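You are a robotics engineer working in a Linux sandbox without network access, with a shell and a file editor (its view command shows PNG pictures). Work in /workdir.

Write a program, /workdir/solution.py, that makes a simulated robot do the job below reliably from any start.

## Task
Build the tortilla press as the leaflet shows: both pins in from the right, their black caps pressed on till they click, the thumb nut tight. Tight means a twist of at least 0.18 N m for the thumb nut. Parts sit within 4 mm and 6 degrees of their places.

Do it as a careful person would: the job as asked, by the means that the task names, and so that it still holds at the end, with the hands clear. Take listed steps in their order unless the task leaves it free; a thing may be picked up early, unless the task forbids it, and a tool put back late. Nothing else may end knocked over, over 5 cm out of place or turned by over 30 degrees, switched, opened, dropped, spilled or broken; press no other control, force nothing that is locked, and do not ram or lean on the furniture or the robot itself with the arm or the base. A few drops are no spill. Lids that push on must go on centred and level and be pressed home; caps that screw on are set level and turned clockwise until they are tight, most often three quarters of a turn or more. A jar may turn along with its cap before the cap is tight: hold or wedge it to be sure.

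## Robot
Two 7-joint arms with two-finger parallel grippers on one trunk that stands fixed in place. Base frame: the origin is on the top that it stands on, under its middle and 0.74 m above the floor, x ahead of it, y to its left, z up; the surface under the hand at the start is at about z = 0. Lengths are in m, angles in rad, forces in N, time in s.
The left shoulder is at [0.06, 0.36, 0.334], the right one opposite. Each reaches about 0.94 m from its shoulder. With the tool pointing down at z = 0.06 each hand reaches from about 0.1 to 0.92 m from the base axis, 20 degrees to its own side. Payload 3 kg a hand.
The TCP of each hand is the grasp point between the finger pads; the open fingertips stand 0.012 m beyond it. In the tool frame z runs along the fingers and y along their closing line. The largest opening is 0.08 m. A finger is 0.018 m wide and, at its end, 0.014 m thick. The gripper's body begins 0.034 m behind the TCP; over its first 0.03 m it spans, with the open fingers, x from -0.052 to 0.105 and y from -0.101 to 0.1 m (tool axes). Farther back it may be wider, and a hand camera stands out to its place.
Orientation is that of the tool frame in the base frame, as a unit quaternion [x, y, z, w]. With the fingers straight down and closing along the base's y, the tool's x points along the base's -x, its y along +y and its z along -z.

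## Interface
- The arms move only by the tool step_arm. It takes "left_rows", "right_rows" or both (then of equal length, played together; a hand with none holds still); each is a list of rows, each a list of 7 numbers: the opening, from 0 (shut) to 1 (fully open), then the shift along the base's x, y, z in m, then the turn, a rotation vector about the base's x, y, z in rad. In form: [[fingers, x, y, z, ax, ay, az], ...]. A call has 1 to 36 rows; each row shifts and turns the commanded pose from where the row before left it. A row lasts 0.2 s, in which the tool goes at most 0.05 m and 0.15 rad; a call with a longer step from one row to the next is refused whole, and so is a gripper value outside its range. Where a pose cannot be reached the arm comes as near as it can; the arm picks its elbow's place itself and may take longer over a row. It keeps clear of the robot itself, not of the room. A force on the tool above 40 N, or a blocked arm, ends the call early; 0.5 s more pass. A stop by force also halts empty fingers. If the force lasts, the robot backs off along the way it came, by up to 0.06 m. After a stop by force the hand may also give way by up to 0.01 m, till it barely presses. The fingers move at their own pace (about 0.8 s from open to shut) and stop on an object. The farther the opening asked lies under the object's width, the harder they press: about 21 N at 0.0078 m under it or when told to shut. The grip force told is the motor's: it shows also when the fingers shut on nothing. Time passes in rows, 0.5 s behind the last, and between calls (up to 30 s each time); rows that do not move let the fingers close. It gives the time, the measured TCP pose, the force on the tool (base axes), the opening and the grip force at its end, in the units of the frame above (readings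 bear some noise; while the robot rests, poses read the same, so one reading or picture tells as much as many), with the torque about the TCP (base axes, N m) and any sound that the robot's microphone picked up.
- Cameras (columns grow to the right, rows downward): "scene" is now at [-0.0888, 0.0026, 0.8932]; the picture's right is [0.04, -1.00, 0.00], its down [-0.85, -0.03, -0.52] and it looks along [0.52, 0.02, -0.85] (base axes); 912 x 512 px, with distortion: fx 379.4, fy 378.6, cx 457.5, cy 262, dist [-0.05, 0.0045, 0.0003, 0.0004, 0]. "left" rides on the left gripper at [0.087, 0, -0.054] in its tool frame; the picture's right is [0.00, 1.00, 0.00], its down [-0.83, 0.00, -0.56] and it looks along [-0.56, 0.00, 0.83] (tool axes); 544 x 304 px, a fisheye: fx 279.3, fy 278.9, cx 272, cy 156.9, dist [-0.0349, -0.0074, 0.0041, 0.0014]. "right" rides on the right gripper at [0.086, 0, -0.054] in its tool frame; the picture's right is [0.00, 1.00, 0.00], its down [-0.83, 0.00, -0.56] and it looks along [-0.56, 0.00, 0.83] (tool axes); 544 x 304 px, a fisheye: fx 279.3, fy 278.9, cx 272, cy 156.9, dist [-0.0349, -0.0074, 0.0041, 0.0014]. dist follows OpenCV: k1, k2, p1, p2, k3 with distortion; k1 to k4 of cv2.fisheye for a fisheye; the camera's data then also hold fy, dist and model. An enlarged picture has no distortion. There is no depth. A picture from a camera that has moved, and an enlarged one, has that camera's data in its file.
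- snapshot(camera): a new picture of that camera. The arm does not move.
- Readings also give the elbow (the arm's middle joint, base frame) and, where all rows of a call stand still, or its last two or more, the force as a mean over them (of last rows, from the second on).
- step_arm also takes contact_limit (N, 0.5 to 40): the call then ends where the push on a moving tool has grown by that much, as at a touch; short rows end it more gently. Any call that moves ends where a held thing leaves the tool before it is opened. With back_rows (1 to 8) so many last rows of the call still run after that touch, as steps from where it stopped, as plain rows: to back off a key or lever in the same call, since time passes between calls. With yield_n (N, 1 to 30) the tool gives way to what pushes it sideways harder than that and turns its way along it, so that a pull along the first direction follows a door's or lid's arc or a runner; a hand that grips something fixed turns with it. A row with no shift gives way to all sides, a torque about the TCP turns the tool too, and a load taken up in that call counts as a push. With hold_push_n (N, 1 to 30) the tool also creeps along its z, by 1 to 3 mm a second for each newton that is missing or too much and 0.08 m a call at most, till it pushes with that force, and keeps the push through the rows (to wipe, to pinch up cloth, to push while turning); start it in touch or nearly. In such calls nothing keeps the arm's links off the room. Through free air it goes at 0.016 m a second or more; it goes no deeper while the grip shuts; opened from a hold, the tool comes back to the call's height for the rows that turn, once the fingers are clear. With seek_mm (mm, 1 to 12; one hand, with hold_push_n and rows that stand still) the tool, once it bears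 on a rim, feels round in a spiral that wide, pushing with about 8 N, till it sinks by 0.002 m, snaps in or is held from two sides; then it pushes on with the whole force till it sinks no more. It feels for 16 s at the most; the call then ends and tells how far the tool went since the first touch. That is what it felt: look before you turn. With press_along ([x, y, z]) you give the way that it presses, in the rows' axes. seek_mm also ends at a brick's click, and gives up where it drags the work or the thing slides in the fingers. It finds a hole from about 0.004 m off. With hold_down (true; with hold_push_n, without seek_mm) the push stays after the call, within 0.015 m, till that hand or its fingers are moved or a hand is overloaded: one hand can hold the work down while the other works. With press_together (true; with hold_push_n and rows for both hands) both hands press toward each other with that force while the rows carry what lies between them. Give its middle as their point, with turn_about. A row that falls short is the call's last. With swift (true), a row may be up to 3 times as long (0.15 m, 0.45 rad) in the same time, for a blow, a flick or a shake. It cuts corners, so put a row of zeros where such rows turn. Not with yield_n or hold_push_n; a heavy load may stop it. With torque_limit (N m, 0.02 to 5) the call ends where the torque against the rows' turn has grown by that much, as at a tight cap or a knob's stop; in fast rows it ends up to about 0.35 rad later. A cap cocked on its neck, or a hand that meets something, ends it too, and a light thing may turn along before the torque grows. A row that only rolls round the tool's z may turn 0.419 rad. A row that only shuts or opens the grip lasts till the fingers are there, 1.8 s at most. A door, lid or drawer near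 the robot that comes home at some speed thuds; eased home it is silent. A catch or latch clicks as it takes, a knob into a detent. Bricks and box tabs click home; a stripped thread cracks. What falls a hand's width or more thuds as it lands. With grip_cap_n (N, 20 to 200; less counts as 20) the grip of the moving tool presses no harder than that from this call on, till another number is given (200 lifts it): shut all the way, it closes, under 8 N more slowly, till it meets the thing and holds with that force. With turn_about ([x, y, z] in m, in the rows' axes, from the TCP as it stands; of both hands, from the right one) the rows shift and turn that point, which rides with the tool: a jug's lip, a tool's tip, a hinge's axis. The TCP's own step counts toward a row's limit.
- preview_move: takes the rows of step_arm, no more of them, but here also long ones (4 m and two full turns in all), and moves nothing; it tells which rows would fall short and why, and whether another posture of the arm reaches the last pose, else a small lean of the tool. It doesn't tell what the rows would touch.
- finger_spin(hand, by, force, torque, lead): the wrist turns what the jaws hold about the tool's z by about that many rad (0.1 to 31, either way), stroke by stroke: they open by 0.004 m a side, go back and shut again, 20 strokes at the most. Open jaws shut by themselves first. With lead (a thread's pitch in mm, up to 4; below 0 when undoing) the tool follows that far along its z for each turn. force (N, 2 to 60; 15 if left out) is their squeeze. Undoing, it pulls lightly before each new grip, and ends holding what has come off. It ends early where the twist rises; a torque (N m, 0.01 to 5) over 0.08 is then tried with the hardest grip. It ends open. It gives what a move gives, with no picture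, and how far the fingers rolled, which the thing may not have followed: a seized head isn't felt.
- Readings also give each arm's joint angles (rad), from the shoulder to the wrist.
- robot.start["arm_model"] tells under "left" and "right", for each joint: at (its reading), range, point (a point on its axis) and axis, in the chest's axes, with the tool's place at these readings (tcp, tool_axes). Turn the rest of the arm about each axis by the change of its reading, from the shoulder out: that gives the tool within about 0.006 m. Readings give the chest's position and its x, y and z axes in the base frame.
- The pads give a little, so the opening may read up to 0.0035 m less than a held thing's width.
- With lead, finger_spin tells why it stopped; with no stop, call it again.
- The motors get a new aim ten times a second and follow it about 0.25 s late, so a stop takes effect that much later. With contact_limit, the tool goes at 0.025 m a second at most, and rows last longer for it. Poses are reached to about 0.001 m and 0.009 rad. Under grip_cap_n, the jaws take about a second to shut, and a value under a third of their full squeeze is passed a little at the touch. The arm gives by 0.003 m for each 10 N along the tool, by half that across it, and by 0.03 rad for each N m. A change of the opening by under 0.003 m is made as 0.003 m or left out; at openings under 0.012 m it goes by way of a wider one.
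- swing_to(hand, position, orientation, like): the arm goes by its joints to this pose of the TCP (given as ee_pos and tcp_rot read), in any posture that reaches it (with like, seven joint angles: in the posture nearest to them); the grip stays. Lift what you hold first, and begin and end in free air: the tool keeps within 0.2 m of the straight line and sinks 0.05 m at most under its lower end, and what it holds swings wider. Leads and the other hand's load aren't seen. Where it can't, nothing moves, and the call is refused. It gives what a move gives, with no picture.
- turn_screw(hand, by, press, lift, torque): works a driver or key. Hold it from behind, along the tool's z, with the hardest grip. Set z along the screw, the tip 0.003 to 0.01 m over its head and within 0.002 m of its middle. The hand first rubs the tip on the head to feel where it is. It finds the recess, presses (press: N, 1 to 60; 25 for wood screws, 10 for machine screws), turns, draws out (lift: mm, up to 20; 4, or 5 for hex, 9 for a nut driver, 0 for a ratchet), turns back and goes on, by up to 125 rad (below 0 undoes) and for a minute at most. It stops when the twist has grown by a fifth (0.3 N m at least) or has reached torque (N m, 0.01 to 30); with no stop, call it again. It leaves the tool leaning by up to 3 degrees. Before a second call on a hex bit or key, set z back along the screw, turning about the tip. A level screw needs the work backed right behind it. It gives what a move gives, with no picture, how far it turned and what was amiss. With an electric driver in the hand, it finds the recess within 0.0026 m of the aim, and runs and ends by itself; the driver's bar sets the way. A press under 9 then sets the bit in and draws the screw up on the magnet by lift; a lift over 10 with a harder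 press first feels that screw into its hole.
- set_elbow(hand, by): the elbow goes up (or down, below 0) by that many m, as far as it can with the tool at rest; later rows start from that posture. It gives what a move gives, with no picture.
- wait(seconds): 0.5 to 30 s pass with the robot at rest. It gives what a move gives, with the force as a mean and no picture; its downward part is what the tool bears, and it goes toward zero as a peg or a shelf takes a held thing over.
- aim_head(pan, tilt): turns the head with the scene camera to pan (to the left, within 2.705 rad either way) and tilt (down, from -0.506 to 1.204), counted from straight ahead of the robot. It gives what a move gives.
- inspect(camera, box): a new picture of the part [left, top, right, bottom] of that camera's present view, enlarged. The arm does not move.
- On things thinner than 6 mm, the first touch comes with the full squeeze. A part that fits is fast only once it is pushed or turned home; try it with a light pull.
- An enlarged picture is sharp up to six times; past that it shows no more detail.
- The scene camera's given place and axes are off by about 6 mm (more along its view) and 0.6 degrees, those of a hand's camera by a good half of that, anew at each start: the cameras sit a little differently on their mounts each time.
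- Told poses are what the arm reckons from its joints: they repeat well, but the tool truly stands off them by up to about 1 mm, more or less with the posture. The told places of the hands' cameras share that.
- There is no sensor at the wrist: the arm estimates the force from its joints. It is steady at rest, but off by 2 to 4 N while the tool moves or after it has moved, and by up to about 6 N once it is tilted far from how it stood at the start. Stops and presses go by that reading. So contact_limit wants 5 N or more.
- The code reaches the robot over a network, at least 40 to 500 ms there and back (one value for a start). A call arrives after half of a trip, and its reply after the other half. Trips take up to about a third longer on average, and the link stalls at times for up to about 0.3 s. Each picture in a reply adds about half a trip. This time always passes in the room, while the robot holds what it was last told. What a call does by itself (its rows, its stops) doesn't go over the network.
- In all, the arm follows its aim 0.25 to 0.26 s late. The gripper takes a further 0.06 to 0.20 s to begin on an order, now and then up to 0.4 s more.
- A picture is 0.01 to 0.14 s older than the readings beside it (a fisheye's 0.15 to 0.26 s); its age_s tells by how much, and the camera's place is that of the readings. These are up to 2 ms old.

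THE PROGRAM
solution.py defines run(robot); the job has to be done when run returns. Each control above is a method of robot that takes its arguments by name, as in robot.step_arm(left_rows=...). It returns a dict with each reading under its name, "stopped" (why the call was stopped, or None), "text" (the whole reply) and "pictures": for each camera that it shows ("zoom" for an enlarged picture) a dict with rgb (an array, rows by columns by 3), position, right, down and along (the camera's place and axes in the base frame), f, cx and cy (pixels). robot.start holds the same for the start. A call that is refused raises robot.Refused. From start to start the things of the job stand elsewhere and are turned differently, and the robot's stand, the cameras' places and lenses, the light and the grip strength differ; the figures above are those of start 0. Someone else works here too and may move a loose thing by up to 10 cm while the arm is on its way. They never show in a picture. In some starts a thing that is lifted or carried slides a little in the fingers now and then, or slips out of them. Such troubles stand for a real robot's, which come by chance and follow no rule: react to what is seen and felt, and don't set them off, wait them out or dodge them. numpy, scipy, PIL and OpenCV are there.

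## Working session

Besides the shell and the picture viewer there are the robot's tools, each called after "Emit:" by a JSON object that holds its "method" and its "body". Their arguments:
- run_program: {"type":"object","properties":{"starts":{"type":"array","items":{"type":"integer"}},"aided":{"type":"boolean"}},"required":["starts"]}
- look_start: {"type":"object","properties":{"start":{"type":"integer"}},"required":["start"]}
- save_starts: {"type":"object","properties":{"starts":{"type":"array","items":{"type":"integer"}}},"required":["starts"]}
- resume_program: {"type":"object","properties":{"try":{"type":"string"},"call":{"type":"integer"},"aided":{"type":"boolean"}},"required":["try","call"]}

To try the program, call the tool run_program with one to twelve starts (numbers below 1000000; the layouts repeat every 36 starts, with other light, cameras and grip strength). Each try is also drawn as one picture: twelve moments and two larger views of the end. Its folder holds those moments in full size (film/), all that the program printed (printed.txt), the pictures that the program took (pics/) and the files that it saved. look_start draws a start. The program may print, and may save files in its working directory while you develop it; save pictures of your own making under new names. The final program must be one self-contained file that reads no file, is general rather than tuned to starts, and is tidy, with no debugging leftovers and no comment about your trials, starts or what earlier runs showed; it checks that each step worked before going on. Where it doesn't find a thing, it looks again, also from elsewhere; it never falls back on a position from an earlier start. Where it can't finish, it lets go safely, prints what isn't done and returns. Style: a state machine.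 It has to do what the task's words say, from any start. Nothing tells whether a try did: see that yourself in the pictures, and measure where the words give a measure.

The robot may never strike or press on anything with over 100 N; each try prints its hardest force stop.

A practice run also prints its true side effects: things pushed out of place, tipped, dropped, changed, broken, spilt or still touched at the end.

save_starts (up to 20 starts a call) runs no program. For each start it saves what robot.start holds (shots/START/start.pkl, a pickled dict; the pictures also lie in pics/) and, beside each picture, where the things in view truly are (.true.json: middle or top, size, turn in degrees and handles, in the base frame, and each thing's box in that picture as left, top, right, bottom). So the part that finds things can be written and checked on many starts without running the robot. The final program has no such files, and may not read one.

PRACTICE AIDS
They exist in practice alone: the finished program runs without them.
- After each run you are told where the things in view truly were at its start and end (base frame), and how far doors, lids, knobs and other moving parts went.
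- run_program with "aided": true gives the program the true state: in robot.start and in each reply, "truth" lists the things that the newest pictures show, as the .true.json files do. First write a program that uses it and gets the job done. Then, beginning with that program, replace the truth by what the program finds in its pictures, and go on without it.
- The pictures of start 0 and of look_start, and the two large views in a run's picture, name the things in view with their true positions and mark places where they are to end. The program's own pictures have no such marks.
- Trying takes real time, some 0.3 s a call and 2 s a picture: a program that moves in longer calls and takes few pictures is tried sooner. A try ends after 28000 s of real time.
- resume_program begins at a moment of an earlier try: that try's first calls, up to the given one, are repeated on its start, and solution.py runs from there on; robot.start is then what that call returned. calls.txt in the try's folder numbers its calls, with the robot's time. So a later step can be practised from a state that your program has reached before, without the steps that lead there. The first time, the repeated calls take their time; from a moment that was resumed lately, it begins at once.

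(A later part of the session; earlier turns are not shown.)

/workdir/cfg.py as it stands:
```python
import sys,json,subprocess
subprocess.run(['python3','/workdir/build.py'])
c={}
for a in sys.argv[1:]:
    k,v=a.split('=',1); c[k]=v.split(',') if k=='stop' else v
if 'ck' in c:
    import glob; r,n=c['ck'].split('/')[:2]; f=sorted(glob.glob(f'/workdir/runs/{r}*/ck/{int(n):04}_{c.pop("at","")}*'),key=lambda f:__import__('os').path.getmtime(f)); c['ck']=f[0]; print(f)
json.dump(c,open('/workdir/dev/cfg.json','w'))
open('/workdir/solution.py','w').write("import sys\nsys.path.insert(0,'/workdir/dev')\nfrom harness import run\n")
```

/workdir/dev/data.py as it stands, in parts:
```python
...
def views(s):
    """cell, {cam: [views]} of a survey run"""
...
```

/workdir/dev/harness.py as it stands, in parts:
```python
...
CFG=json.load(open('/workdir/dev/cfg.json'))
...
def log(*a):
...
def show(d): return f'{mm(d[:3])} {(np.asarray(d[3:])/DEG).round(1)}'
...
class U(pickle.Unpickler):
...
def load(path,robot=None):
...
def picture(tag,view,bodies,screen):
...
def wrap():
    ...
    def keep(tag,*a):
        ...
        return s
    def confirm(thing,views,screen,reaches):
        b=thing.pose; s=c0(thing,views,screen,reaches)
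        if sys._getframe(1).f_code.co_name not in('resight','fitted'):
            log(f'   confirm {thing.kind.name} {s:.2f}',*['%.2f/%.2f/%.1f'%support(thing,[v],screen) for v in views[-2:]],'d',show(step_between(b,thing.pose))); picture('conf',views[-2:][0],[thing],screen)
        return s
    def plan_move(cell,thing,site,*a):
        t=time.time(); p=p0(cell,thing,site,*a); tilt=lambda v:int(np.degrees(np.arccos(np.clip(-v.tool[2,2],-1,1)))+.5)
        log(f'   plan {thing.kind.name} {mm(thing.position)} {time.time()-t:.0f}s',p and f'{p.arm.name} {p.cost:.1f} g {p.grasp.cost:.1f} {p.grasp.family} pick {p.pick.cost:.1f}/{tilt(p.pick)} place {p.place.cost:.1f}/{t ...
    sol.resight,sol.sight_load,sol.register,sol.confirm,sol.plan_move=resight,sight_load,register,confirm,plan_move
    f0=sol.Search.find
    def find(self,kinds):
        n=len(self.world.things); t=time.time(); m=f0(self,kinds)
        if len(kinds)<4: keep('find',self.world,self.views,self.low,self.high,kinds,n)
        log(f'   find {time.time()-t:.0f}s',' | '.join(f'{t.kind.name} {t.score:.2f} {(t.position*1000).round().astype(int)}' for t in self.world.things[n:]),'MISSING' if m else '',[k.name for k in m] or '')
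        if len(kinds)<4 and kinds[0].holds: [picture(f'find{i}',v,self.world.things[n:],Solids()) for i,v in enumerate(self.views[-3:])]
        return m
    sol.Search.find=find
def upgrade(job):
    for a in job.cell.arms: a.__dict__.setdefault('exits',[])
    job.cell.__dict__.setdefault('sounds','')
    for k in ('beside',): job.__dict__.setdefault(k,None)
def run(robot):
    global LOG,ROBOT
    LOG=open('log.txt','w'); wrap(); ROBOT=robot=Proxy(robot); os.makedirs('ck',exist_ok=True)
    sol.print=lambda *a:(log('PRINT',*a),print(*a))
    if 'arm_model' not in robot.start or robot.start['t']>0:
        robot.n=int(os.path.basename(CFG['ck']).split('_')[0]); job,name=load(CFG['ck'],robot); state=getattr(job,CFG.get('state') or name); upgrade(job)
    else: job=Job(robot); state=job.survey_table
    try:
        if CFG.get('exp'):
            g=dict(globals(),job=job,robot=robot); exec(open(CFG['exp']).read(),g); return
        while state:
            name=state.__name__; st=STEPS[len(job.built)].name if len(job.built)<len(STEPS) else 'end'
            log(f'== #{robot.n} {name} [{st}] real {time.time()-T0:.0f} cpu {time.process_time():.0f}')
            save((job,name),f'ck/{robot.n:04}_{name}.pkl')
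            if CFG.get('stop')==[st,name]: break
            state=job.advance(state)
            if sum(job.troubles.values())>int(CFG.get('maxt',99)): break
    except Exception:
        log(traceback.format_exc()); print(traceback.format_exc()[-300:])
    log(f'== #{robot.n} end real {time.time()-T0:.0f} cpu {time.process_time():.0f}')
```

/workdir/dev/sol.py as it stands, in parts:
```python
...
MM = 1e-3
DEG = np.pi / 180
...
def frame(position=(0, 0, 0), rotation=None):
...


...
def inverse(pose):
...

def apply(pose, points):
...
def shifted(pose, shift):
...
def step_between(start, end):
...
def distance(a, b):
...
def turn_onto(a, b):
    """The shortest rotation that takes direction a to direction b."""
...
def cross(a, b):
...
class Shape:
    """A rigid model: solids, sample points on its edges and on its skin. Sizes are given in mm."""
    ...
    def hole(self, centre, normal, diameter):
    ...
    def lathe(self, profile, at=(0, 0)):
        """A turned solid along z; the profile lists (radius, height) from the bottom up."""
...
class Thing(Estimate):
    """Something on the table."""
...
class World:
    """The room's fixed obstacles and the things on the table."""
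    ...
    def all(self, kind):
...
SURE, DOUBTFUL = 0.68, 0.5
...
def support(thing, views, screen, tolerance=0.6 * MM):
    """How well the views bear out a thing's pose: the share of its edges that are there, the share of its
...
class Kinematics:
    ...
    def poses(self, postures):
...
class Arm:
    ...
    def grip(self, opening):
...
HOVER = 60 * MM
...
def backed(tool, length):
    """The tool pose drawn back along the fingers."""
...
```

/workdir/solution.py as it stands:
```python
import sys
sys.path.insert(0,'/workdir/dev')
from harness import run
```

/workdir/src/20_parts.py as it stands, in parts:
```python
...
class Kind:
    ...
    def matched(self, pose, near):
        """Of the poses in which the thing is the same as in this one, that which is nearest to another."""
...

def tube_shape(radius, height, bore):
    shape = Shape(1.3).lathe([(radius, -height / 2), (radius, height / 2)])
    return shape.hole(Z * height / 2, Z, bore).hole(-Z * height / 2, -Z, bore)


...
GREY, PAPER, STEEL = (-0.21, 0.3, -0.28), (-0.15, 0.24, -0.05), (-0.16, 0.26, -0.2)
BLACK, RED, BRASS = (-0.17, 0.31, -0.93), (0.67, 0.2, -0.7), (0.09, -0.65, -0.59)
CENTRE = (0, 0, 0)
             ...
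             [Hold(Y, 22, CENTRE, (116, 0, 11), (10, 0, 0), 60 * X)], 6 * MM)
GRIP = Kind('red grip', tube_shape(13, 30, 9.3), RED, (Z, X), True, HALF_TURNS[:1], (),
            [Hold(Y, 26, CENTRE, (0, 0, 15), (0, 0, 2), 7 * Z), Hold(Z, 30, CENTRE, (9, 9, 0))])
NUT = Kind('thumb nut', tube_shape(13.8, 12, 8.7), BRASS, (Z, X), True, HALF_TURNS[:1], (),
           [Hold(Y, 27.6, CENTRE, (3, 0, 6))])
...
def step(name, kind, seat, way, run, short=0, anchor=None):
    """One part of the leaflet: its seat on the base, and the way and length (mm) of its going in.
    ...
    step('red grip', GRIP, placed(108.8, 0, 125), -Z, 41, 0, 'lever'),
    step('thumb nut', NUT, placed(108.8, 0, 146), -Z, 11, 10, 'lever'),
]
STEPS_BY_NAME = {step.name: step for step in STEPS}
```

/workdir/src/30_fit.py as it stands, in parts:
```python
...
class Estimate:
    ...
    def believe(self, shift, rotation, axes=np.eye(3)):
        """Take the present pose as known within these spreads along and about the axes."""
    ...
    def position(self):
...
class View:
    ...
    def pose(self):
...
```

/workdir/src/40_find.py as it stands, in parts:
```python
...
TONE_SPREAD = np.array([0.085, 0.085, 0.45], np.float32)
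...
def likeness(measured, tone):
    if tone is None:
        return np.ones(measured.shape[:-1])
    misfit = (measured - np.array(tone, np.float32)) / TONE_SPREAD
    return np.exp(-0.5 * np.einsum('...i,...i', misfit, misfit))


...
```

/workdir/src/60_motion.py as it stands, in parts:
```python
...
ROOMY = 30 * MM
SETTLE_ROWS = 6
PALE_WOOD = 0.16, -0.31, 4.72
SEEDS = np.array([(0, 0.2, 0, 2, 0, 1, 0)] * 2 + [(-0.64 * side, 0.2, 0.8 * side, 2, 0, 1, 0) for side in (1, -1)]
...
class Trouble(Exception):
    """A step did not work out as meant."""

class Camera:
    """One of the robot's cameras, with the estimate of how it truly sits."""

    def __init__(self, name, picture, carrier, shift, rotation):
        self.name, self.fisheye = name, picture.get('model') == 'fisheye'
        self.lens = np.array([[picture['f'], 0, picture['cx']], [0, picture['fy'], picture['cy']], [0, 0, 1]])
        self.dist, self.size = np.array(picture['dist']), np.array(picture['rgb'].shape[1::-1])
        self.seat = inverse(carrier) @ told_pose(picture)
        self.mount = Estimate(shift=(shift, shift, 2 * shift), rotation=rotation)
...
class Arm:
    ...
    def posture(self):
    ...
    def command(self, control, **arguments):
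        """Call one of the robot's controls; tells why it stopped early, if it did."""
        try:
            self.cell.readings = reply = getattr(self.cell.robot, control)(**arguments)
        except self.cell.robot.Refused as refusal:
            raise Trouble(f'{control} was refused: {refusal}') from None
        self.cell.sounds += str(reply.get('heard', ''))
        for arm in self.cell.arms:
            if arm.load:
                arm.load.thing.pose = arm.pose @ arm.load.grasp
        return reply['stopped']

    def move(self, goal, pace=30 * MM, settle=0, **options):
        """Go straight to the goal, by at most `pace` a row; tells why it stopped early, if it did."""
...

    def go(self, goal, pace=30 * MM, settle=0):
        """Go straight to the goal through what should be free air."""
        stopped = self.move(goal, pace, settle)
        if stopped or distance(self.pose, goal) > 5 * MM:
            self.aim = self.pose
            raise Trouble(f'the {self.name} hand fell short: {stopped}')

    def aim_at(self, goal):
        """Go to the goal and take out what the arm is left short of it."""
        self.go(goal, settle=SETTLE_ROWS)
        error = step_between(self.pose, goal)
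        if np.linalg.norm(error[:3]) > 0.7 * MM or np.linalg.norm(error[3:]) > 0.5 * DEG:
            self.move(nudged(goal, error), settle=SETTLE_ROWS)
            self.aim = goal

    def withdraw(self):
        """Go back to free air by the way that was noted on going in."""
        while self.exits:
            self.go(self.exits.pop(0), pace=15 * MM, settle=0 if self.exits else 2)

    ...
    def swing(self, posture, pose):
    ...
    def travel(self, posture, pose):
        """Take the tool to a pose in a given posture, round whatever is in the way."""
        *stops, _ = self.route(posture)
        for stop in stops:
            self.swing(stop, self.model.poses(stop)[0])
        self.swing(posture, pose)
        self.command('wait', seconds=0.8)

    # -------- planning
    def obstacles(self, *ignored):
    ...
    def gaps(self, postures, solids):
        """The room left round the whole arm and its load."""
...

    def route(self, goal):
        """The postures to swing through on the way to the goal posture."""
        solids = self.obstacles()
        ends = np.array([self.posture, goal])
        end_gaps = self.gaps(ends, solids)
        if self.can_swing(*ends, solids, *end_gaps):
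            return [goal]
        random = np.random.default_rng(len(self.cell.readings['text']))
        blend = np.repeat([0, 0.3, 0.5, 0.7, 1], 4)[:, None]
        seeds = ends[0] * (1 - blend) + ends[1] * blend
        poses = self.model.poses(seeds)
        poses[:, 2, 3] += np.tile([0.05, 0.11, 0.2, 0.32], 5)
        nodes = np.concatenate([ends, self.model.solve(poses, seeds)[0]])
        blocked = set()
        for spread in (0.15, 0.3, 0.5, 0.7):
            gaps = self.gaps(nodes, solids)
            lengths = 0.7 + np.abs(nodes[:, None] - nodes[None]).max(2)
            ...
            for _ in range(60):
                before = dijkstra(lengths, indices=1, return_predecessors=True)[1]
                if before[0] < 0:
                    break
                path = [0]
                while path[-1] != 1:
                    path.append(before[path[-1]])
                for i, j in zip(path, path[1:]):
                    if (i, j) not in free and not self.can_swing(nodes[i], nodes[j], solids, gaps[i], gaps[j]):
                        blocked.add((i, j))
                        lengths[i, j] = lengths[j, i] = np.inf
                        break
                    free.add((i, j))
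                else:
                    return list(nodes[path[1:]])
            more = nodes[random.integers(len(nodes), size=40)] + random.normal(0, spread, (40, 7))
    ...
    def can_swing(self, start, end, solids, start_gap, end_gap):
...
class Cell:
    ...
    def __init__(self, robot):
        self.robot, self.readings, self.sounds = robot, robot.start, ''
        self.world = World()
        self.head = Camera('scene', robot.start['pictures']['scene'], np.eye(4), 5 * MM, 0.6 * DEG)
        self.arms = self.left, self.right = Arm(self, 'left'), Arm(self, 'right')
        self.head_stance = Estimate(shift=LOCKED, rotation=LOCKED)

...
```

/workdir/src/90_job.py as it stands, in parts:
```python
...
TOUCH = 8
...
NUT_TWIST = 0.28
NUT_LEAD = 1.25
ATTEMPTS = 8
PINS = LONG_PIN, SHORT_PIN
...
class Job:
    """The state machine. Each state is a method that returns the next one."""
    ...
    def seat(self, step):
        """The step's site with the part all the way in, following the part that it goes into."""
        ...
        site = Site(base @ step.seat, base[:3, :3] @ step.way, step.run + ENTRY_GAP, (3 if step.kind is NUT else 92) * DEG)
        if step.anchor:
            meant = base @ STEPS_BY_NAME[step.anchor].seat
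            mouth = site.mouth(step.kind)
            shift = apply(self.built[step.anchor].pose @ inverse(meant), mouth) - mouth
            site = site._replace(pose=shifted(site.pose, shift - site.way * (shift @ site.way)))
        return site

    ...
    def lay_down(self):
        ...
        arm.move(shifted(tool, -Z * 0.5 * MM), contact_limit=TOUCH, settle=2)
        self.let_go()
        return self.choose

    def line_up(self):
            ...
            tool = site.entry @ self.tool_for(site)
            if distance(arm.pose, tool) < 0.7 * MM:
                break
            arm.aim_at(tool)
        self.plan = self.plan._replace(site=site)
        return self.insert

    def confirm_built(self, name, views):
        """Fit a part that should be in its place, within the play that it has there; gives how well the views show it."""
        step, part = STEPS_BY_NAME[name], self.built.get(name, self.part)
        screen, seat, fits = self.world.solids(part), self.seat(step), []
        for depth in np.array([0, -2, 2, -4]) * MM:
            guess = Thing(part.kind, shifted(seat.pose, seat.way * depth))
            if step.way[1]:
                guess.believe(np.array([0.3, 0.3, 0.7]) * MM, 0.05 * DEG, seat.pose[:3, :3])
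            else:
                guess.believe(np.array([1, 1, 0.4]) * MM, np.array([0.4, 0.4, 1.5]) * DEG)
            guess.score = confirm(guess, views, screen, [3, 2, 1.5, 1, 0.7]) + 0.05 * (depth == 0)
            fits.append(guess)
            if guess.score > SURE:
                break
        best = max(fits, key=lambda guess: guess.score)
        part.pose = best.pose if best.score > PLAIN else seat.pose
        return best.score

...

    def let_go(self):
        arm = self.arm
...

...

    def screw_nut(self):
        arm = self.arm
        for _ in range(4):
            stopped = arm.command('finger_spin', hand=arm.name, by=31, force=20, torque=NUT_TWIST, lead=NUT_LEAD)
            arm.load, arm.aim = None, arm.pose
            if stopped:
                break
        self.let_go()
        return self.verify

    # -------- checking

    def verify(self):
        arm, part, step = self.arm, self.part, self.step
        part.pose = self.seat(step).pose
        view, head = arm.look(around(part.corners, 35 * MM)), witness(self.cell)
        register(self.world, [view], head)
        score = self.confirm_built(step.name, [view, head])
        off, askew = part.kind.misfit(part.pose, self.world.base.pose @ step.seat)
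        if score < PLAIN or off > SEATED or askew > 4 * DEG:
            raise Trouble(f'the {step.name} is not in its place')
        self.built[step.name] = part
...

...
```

View /workdir/v/a.png

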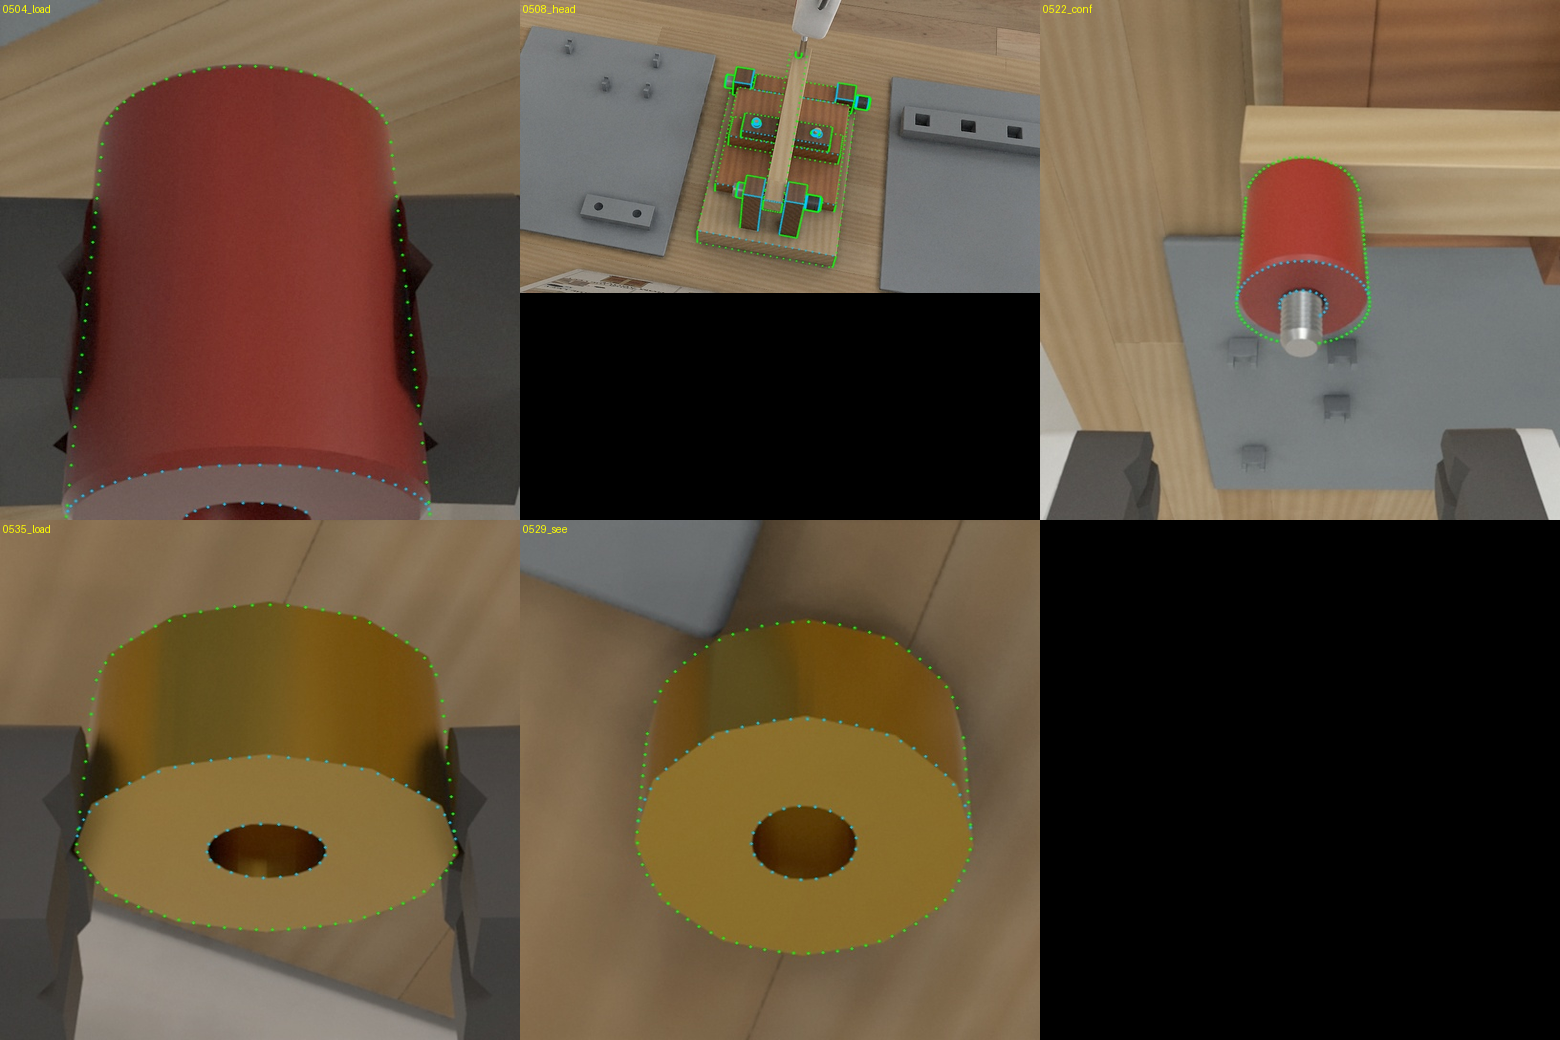

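```bash
cd /workdir; python3 - <<'E'
p='src/40_find.py'; s=open(p).read()
s=s.replace("misfit = (measured - np.array(tone, np.float32)) / TONE_SPREAD","tone = np.float32(tone)\n    misfit = (measured - tone) / np.maximum(TONE_SPREAD, 0.35 * np.abs(tone))")
open(p,'w').write(s)
p='src/20_parts.py'; s=open(p).read()
s=s.replace("(0.67, 0.2, -0.7)","(0.75, 0.2, -0.7)")
s=s.replace('''def tube_shape(radius, height, bore):
    shape = Shape(1.3).lathe([(radius, -height / 2), (radius, height / 2)])
    return shape.hole(Z * height / 2, Z, bore).hole(-Z * height / 2, -Z, bore)
''','''def tube_shape(profile, bore):
    """A tube whose ends are alike; the profile is that of its upper end."""
    shape = Shape(1.3).lathe([(radius, -height) for radius, height in profile[::-1]] + profile)
    return shape.hole(Z * profile[-1][1], Z, bore).hole(-Z * profile[-1][1], -Z, bore)
''').replace("tube_shape(13, 30, 9.3)","tube_shape([(13, 14), (12, 15)], 9.3)").replace("tube_shape(13.8, 12, 8.7)","tube_shape([(13.8, 6)], 8.7)")
open(p,'w').write(s)
p='src/60_motion.py'; s=open(p).read()
a=s.index("    def aim_at"); b=s.index("    def withdraw")
s=s[:a]+s[b:]
s=s.replace("SETTLE_ROWS = 6\n","")
s=s.replace("def go(self, goal, pace=30 * MM, settle=0):","def go(self, goal, pace=30 * MM, settle=4):")
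s=s.replace('''class Camera:''','''class Refusal(Trouble):
    """The robot would not make a move."""


class Camera:''')
s=s.replace("raise Trouble(f'{control} was refused: {refusal}') from None","raise Refusal(f'{control} was refused: {refusal}') from None")
s=s.replace('''        *stops, _ = self.route(posture)
        for stop in stops:
            self.swing(stop, self.model.poses(stop)[0])
        self.swing(posture, pose)
        self.command('wait', seconds=0.8)
''','''        refused, stops = [], self.route(posture, [])
        while stops:
            stop = stops.pop(0)
            try:
                self.swing(stop, self.model.poses(stop)[0] if stops else pose)
            except Refusal:
                refused.append(np.array([self.posture, stop]))
                if len(refused) > 8:
                    raise
                stops = self.route(posture, refused)
        self.command('wait', seconds=0.8)
''')
s=s.replace('''    def route(self, goal):
        """The postures to swing through on the way to the goal posture."""
        solids = self.obstacles()
        ends = np.array([self.posture, goal])
        end_gaps = self.gaps(ends, solids)
        if self.can_swing(*ends, solids, *end_gaps):
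            return [goal]
        random = np.random.default_rng(len(self.cell.readings['text']))
''','''    def route(self, goal, refused):
        """The postures to swing through on the way to the goal posture, shunning swings like the refused ones."""
        solids = self.obstacles()
        ends = np.array([self.posture, goal])

        def passable(pair, gaps):
            return all(np.abs(pair - swing).max() > 0.3 for swing in refused) and self.can_swing(*pair, solids, *gaps)

        if passable(ends, self.gaps(ends, solids)):
            return [goal]
        random = self.cell.random
''').replace("if (i, j) not in free and not self.can_swing(nodes[i], nodes[j], solids, gaps[i], gaps[j]):","if (i, j) not in free and not passable(nodes[[i, j]], gaps[[i, j]]):")
s=s.replace("        self.world = World()\n","        self.world, self.random = World(), np.random.default_rng(0)\n")
open(p,'w').write(s)
p='src/90_job.py'; s=open(p).read()
s=s.replace("aim_at(","go(")
s=s.replace('''            if distance(arm.pose, tool) < 0.7 * MM:
                break
            arm.go(tool)
''','''            change = distance(arm.aim, tool)
            if change > 0.3 * MM:
                arm.go(tool)
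            if change < 1.5 * MM:
                break
''')
s=s.replace('''        self.let_go()
        return self.push_pin if kind in PINS else self.verify
''','''        if kind is GRIP:
            self.centre_lever()
        self.let_go()
        return self.push_pin if kind in PINS else self.verify

    def centre_lever(self):
        """The lever has play sideways: lead its end to the middle of the press by the part on its stud."""
        base, arm = self.world.base.pose, self.arm
        aside = apply(inverse(base), self.part.position)[1]
        if abs(aside) > MM:
            arm.move(shifted(arm.aim, -base[:3, 1] * (aside + 0.5 * MM * np.sign(aside))), 2 * MM, 2, contact_limit=TOUCH)
''')
s=s.replace('''        score = self.confirm_built(step.name, [view, head])
''','''        if step.anchor:
            self.confirm_built(step.anchor, [view, head])
        score = self.confirm_built(step.name, [view, head])
''')
open(p,'w').write(s)
p='dev/harness.py'; s=open(p).read()
s=s.replace("    job.cell.__dict__.setdefault('sounds','')\n","    job.cell.__dict__.setdefault('sounds',''); job.cell.__dict__.setdefault('random',np.random.default_rng(0))\n")
s=s.replace("if CFG.get('stop')==[st,name]: break","if CFG.get('stop')==[st,name]: break\n            t0=job.troubles.total()").replace("if sum(job.troubles.values())>int(CFG.get('maxt',99)): break","nt+=job.troubles.total()-t0\n            if nt>int(CFG.get('maxt',99)): break").replace("    try:\n        if CFG.get('exp'):","    nt=0\n    try:\n        if CFG.get('exp'):")
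open(p,'w').write(s)
E
python3 cfg.py keep=1 ck=022/534 at=carry maxt=2
```

```text
['/workdir/runs/022_start2/ck/0534_carry.pkl']
```

Emit:
{"method": "resume_program", "body": {"try": "022_start2", "call": 534}}

```text
start 2: the program ran to its end; ended at 1299 s after 127 calls; force stops 0; side effects: none; picture: runs/023_start2/film.png
truly, at the start (base frame, m): short post middle [0.64, -0.148, 0.029], turned -14.0 degrees; tall post middle [0.585, -0.211, 0.058], turned 92.0 degrees; short post middle [0.645, -0.318, 0.029], turned 10.0 degrees; tall post middle [0.583, -0.151, 0.058], turned 92.0 degrees; press plate middle [0.432, -0.268, 0.027], turned -174.0 degrees; dowel middle [0.333, 0.186, 0.024], turned 67.0 degrees; dowel middle [0.297, 0.357, 0.018], turned -55.0 degrees; pressure block middle [0.435, 0.254, 0.013], turned 90.0 degrees; press lever middle [0.5, 0.29, 0.038], turned -180.0 degrees; red grip middle [0.344, 0.266, 0.021], turned -25.0 degrees; long pin middle [0.62, 0.288, 0.022], turned 78.0 degrees; short pin middle [0.565, 0.256, 0.022], turned 87.0 degrees; thumb nut middle [0.314, 0.432, 0.009], turned -75.0 degrees; pin cap middle [0.645, -0.279, 0.015], turned 92.0 degrees; pin cap middle [0.608, -0.09, 0.009], turned 10.0 degrees; pin board middle [0.49, 0.284, 0.012], turned 90.0 degrees
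truly, at the end (base frame, m): short post middle [0.582, -0.044, 0.037], turned -90.0 degrees; tall post middle [0.38, 0.046, 0.065], turned 90.0 degrees; short post middle [0.582, 0.091, 0.037], turned 90.0 degrees; tall post middle [0.38, -0.002, 0.065], turned 90.0 degrees; press plate middle [0.505, 0.024, 0.053], turned 90.0 degrees; dowel middle [0.488, -0.014, 0.076], turned 22.0 degrees; dowel middle [0.489, 0.062, 0.076], turned -93.0 degrees; pressure block middle [0.489, 0.024, 0.081], turned 90.0 degrees; press lever middle [0.48, 0.019, 0.12], turned 90.0 degrees; red grip middle [0.583, 0.019, 0.124], turned -77.0 degrees; long pin middle [0.582, 0.022, 0.042], turned 83.0 degrees; short pin middle [0.377, 0.021, 0.1], turned 8.0 degrees; thumb nut middle [0.583, 0.018, 0.145], turned -30.0 degrees; pin cap middle [0.582, -0.068, 0.042], turned -180.0 degrees; pin cap middle [0.377, -0.024, 0.1], turned 180.0 degrees; post board middle [0.506, -0.244, 0.013], turned 92.0 degrees
Trouble: the thumb nut is not in its place
Trouble: no way to take the thumb nut
Trouble: no way to take the thumb nut
```

```bash
cd /workdir; sed -n '/line_up/,$p' runs/023*/log.txt | head -60 | cut -c1-420
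```

```text
== #560 line_up [thumb nut] real 81 cpu 4
   load True 0.97 d [ 0.1 -0.1  0. ] [ 0. -0.  0.]
   register 0.67 230/300 799/1228 d [-0.2 -0.7  0.6] [-0. -0. -0.] at [480.6  23.3   0.3] head [ 0.1 -0.4 -0. ]
   confirm lever 0.74 0.72/0.38/0.1 0.74/0.78/0.9 d [ 0.5 -1.5  0.2] [-0.5 -0.1 -0.5]
  #563 t955 r 6r [ -0.    0.1 -39.3]  -> [588.9  21.3 168.6] F[1.1 0.3 0. ] w26.7 
   load True 0.96 d [ 0. -0. -0.] [ 0. -0.  0.]
   register 0.65 166/242 675/1071 d [-0.3 -0.1  0.3] [-0. -0.  0.] at [480.4  23.2   0.6] head [-0.1 -0.3  0.1]
   confirm lever 0.56 0.31/0.71/0.2 0.63/0.82/0.8 d [-0.1 -0.4  0.2] [-0.2  0.4 -0. ]
   confirm lever 0.61 0.31/0.87/0.1 0.65/0.76/0.8 d [-0.  -0.4  0.3] [ 0.4 -0.4  0.1]
   confirm lever 0.60 0.52/0.77/0.2 0.62/0.83/0.8 d [-0.4 -0.8  0.7] [-0.5  0.9 -0.2]
   confirm lever 0.57 0.52/0.86/0.1 0.58/0.80/0.8 d [-0.9  0.2 -0.1] [ 0.4 -0.5  0.4]
  #566 t958 r 5r [-0.4  1.7  0.3]  -> [588.6  22.9 168.2] F[ 0.8 -0.1 -0.3] w26.7 
   load True 0.96 d [0.2 0.1 0.2] [-0.   0.1 -0. ]
   register 0.62 158/240 663/1070 d [-0.3  0.1 -0.4] [0. 0. 0.] at [480.1  23.4   0.2] head [-0.4 -0.3 -0.2]
   confirm lever 0.62 0.31/0.61/0.2 0.70/0.82/0.8 d [ 0.  -0.8  0.2] [-0.2  0.3 -0.2]
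   confirm lever 0.57 0.53/0.62/0.1 0.57/0.79/0.8 d [-0.4  0.3 -0. ] [ 0.4 -0.   0.5]
   confirm lever 0.64 0.54/0.72/0.2 0.66/0.82/0.8 d [ 0.  -0.8  0.5] [-0.4  0.9 -0.2]
   confirm lever 0.59 0.50/0.77/0.1 0.60/0.77/0.8 d [-1.3 -0.  -0.1] [ 0.7 -0.1  0.3]
  #569 t961 r 5r [-0.  -0.4 -0.2]  -> [588.6  22.9 168.3] F[ 0.7 -0.1 -0.3] w26.7 
== #569 insert [thumb nut] real 94 cpu 7
  #570 t962 r 4r [ 0.  -0.  -5.1] {'contact_limit': 8} -> [588.7  22.8 163.7] F[ 0.7 -0.2 -0.5] w26.7 
== #570 screw_nut [thumb nut] real 96 cpu 7
  #571 t1025 r finger_spin {'by': 31, 'force': 20, 'torque': 0.28, 'lead': 1.25} -> [589.8  22.2 160.7] F[ 2.1  0.  -0.6] w41.8 
      fingers rolled: 17.977 | strokes: 7
  #572 t1086 r finger_spin {'by': 31, 'force': 20, 'torque': 0.28, 'lead': 1.25} -> [587.3  20.7 157.8] F[ 1.7 -0.4 -0.5] w41.8 
      fingers rolled: 15.708 | strokes: 6
  #573 t1158 r finger_spin {'by': 31, 'force': 20, 'torque': 0.28, 'lead': 1.25} -> [585.6  19.  156.2] F[ 1.8  0.6 -0.2] w42.0 STOP
      fingers rolled: 13.998 | strokes: 7 | stopped: the twist at the wrist rose to the torque asked for
  #574 t1159 r 1r [0. 0. 0.]  -> [585.6  19.  156.2] F[ 1.9  0.6 -0.1] w42.0 
  #575 t1161 r 6r [ 0.4 -0.1 60. ]  -> [585.8  19.3 216.1] F[ 1.5  1.4 -0.8] w42.0 
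== #575 verify [thumb nut] real 337 cpu 7
   register 0.51 124/210 557/1136 d [0.2 0.1 0.2] [0.1 0.  0.2] at [480.3  23.5   0.4] head [-0.1 -0.3  0.1]
   confirm lever 0.33 0.19/0.90/0.1 0.35/0.73/0.8 d [ 0.9 -0.3  0.1] [0.2 0.2 0. ]
   confirm lever 0.32 0.18/0.72/0.1 0.34/0.72/0.8 d [-0.3  0.1 -0.1] [0.4 0.3 0.3]
   confirm lever 0.32 0.12/0.73/0.1 0.35/0.71/0.9 d [-0.6 -0.3 -0.1] [ 0.1 -0.2 -0.1]
   confirm lever 0.34 0.31/0.71/0.1 0.34/0.80/0.8 d [ 0.2 -0.2  0.1] [ 0.2 -0.8  0.1]
   confirm thumb nut 0.23 0.23/0.69/0.8 0.21/0.44/0.0 d [-0.2  0.7  0. ] [-0.  -0.1 -0. ]
   confirm thumb nut 0.25 0.25/0.69/0.8 0.00/0.00/0.0 d [ 0.9 -0.1 -0. ] [-0.1 -0.  -0. ]
   confirm thumb nut 0.21 0.21/0.78/0.7 0.22/0.89/0.1 d [-0.2 -0.5 -0. ] [-0.  0. -0.]
   confirm thumb nut 0.24 0.24/0.66/0.9 0.00/0.00/0.0 d [-0.1  0.1 -0.1] [-0.1  0.1  0. ]
PRINT Trouble: the thumb nut is not in its place
== #577 recover [thumb nut] real 341 cpu 8
== #577 search [thumb nut] real 341 cpu 8
  #578 t1166 r swing_to  -> [ 419.7 -360.4  420.6] F[ 1.1  0.3 -0.3] w42.0 
  #580 t1170 l swing_to  -> [577.9  22.8 198.4] F[0.2 0.  2.3] w44.0 
  #583 t1174 l swing_to  -> [588.8  34.6 198.7] F[-1.5 -1.7  1.1] w44.0 
  #586 t1179 l swing_to  -> [419.4 360.2 420.2] F[ 0.6 -2.   0.7] w44.0 
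   find 0s  MISSING ['thumb nut']
  #589 t1183 l swing_to  -> [543.6  22.2 292.4] F[ 0.8 -0.9  2.3] w44.0 
  #592 t1188 l swing_to  -> [588.4  69.  292.6] F[-0.3 -2.   0.2] w44.0 
  #595 t1192 l swing_to  -> [419.6 360.3 419.8] F[ 2.2 -2.   0.6] w44.0 
   find 0s  MISSING ['thumb nut']
   find 1s  MISSING ['thumb nut']
  #607 t1200 r swing_to  -> [ 549.1 -240.3  251. ] F[ 2.3 -0.3 -0.2] w42.0 
   find 0s  MISSING ['thumb nut']
  #610 t1205 r swing_to  -> [ 420.  -359.5  420.2] F[1.4 1.5 0.4] w42.0 
  #612 t1212 l swing_to  -> [682.7  18.  251.5] F[-0.1 -0.2 -0.2] w44.0 
   find 0s  MISSING ['thumb nut']
  #615 t1217 l swing_to  -> [354.2 404.8 203.9] F[ 0.6 -1.7  1.9] w44.0 
   find 0s  MISSING ['thumb nut']
```

```bash
cd /workdir; python3 - <<'E'
p='src/90_job.py'; s=open(p).read()
a=s.index("    def screw_nut"); b=s.index("    # -------- checking")
s=s[:a]+'''    def screw_nut(self):
        """Turn the nut down a few strokes at a time; in between, the hand goes back to the stud's proper place."""
        arm, nut = self.arm, self.part
        held, arm.load = arm.load.grasp, None
        home = (self.world.base.pose @ self.step.seat)[:3, 3]
        for _ in range(12):
            stopped = arm.command('finger_spin', hand=arm.name, by=NUT_TURN, force=20, torque=NUT_TWIST, lead=NUT_LEAD / MM)
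            arm.aim, arm.opening, arm.exits = arm.pose, arm.width, [backed(arm.pose, HOVER)]
            if stopped:
                break
            nut.pose = frame((*home[:2], max(nut.position[2] - NUT_LEAD * NUT_TURN / (2 * np.pi), home[2])))
            arm.go(frame(nut.position + held[2, 3] * Z, turn_onto(arm.pose[:3, 2], -Z) @ arm.pose[:3, :3]), settle=1)
        if 'twist' not in (stopped or ''):
            raise Trouble('the thumb nut does not get tight')
        nut.pose = frame((*arm.pose[:2, 3], home[2]))
        arm.grip(0)
        self.centre_lever()
        self.let_go()
        return self.verify

'''+s[b:]
s=s.replace("NUT_LEAD = 1.25\n","NUT_LEAD = 1.25 * MM\nNUT_TURN = 7.5\n")
a=s.index("    def centre_lever"); b=s.index("    def let_go")
s=s[:a]+'''    def centre_lever(self):
        """The lever and its posts have play: lead its end to its proper place by the part on its stud."""
        arm, lever = self.arm, self.built['lever']
        shift = ((self.world.base.pose @ self.step.seat)[:3, 3] - self.part.position) * (1, 1, 0)
        if np.linalg.norm(shift) > MM:
            arm.move(shifted(arm.aim, shift), 2 * MM, 2, contact_limit=TOUCH)
            lever.pose = self.world.base.pose @ STEPS_BY_NAME['lever'].seat

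'''+s[b:]
a=s.index("        screen, seat, fits = self.world.solids(part), self.seat(step), []"); b=s.index("        best = max(fits, key=lambda guess: guess.score)\n        part.pose")
s=s[:a]+'''        screen, seat, fits = self.world.solids(part), self.seat(step), []
        across = np.cross(seat.way, X)
        for shift in np.array([0 * X, -2 * seat.way, 2 * seat.way, -4 * seat.way, 3 * X, -3 * X, 3 * across, -3 * across]):
            guess = Thing(part.kind, shifted(seat.pose, shift * MM))
            guess.believe(np.array([1, 1, 0.4]) * MM, np.array([0.4, 0.4, 1.5]) * DEG)
            guess.score = confirm(guess, views, screen, [3, 2, 1.5, 1, 0.7]) - 0.015 * np.linalg.norm(shift)
            fits.append(guess)
            if guess.score > SURE:
                break
'''+s[b:]
open(p,'w').write(s)
p='src/20_parts.py'; s=open(p).read()
s=s.replace("11, 10, 'lever')","11, 10, 'red grip')")
open(p,'w').write(s)
p='dev/harness.py'; s=open(p).read()
a=s.index("    def confirm("); b=s.index("    def plan_move(")
s=s[:a]+'''    b0=sol.Job.confirm_built
    def confirm_built(job,name,views):
        keep('conf',job,name,views); s=b0(job,name,views); t=job.built.get(name,job.part); screen=job.world.solids(t); nom=job.world.base.pose@STEPS_BY_NAME[name].seat
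        log(f'   confirm {name} {s:.2f}',*['%.2f/%.2f/%.1f'%support(t,[v],screen) for v in views[-2:]],'off',show(step_between(t.kind.matched(nom,t.pose),t.pose))); picture('conf',views[-2:][0],[t],screen)
        return s
    sol.Job.confirm_built=confirm_built
'''+s[b:]
s=s.replace("sol.resight,sol.sight_load,sol.register,sol.confirm,sol.plan_move=resight,sight_load,register,confirm,plan_move","sol.resight,sol.sight_load,sol.register,sol.plan_move=resight,sight_load,register,plan_move")
open(p,'w').write(s)
E
ls runs/023*/ck | head -20 | tr '\n' ' '; python3 cfg.py keep=1 ck=023/560 at=line_up maxt=0
```

```text
0534_carry.pkl 0541_lay_down.pkl 0546_approach.pkl 0546_choose.pkl 0554_grasp.pkl 0557_carry.pkl 0560_line_up.pkl 0569_insert.pkl 0570_screw_nut.pkl 0575_verify.pkl 0577_recover.pkl 0577_search.pkl 0628_choose.pkl 0628_recover.pkl 0628_search.pkl 0661_choose.pkl ['/workdir/runs/023_start2/ck/0560_line_up.pkl']
```

Emit:
{"method": "resume_program", "body": {"try": "023_start2", "call": 560}}

```text
start 2: the program ran to its end; ended at 1167 s after 18 calls; force stops 0; side effects: press nut is still touched; picture: runs/024_start2/film.png
truly, at the start (base frame, m): short post middle [0.64, -0.148, 0.029], turned -14.0 degrees; tall post middle [0.585, -0.211, 0.058], turned 92.0 degrees; short post middle [0.645, -0.318, 0.029], turned 10.0 degrees; tall post middle [0.583, -0.151, 0.058], turned 92.0 degrees; press plate middle [0.432, -0.268, 0.027], turned -174.0 degrees; dowel middle [0.333, 0.186, 0.024], turned 67.0 degrees; dowel middle [0.297, 0.357, 0.018], turned -55.0 degrees; pressure block middle [0.435, 0.254, 0.013], turned 90.0 degrees; press lever middle [0.5, 0.29, 0.038], turned -180.0 degrees; red grip middle [0.344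, 0.266, 0.021], turned -25.0 degrees; long pin middle [0.62, 0.288, 0.022], turned 78.0 degrees; short pin middle [0.565, 0.256, 0.022], turned 87.0 degrees; thumb nut middle [0.314, 0.432, 0.009], turned -75.0 degrees; pin cap middle [0.645, -0.279, 0.015], turned 92.0 degrees; pin cap middle [0.608, -0.09, 0.009], turned 10.0 degrees; pin board middle [0.49, 0.284, 0.012], turned 90.0 degrees
truly, at the end (base frame, m): short post middle [0.582, -0.044, 0.037], turned -90.0 degrees; tall post middle [0.384, 0.047, 0.065], turned 90.0 degrees; short post middle [0.582, 0.091, 0.037], turned 90.0 degrees; tall post middle [0.383, 0.0, 0.064], turned 89.0 degrees; press plate middle [0.505, 0.024, 0.053], turned 90.0 degrees; dowel middle [0.489, -0.014, 0.076], turned 23.0 degrees; dowel middle [0.489, 0.062, 0.076], turned -93.0 degrees; pressure block middle [0.489, 0.024, 0.081], turned 90.0 degrees; press lever middle [0.488, 0.01, 0.12], turned 83.0 degrees; red grip middle [0.589, -0.002, 0.124], turned -84.0 degrees; long pin middle [0.582, 0.022, 0.042], turned 81.0 degrees; short pin middle [0.385, 0.023, 0.1], turned 177.0 degrees; thumb nut middle [0.59, -0.003, 0.145], turned -33.0 degrees; pin cap middle [0.582, -0.068, 0.042], turned -180.0 degrees; pin cap middle [0.382, -0.022, 0.1], turned 176.0 degrees; press base middle [0.48, 0.024, 0.016], turned 90.0 degrees
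Trouble: the thumb nut does not get tight
```

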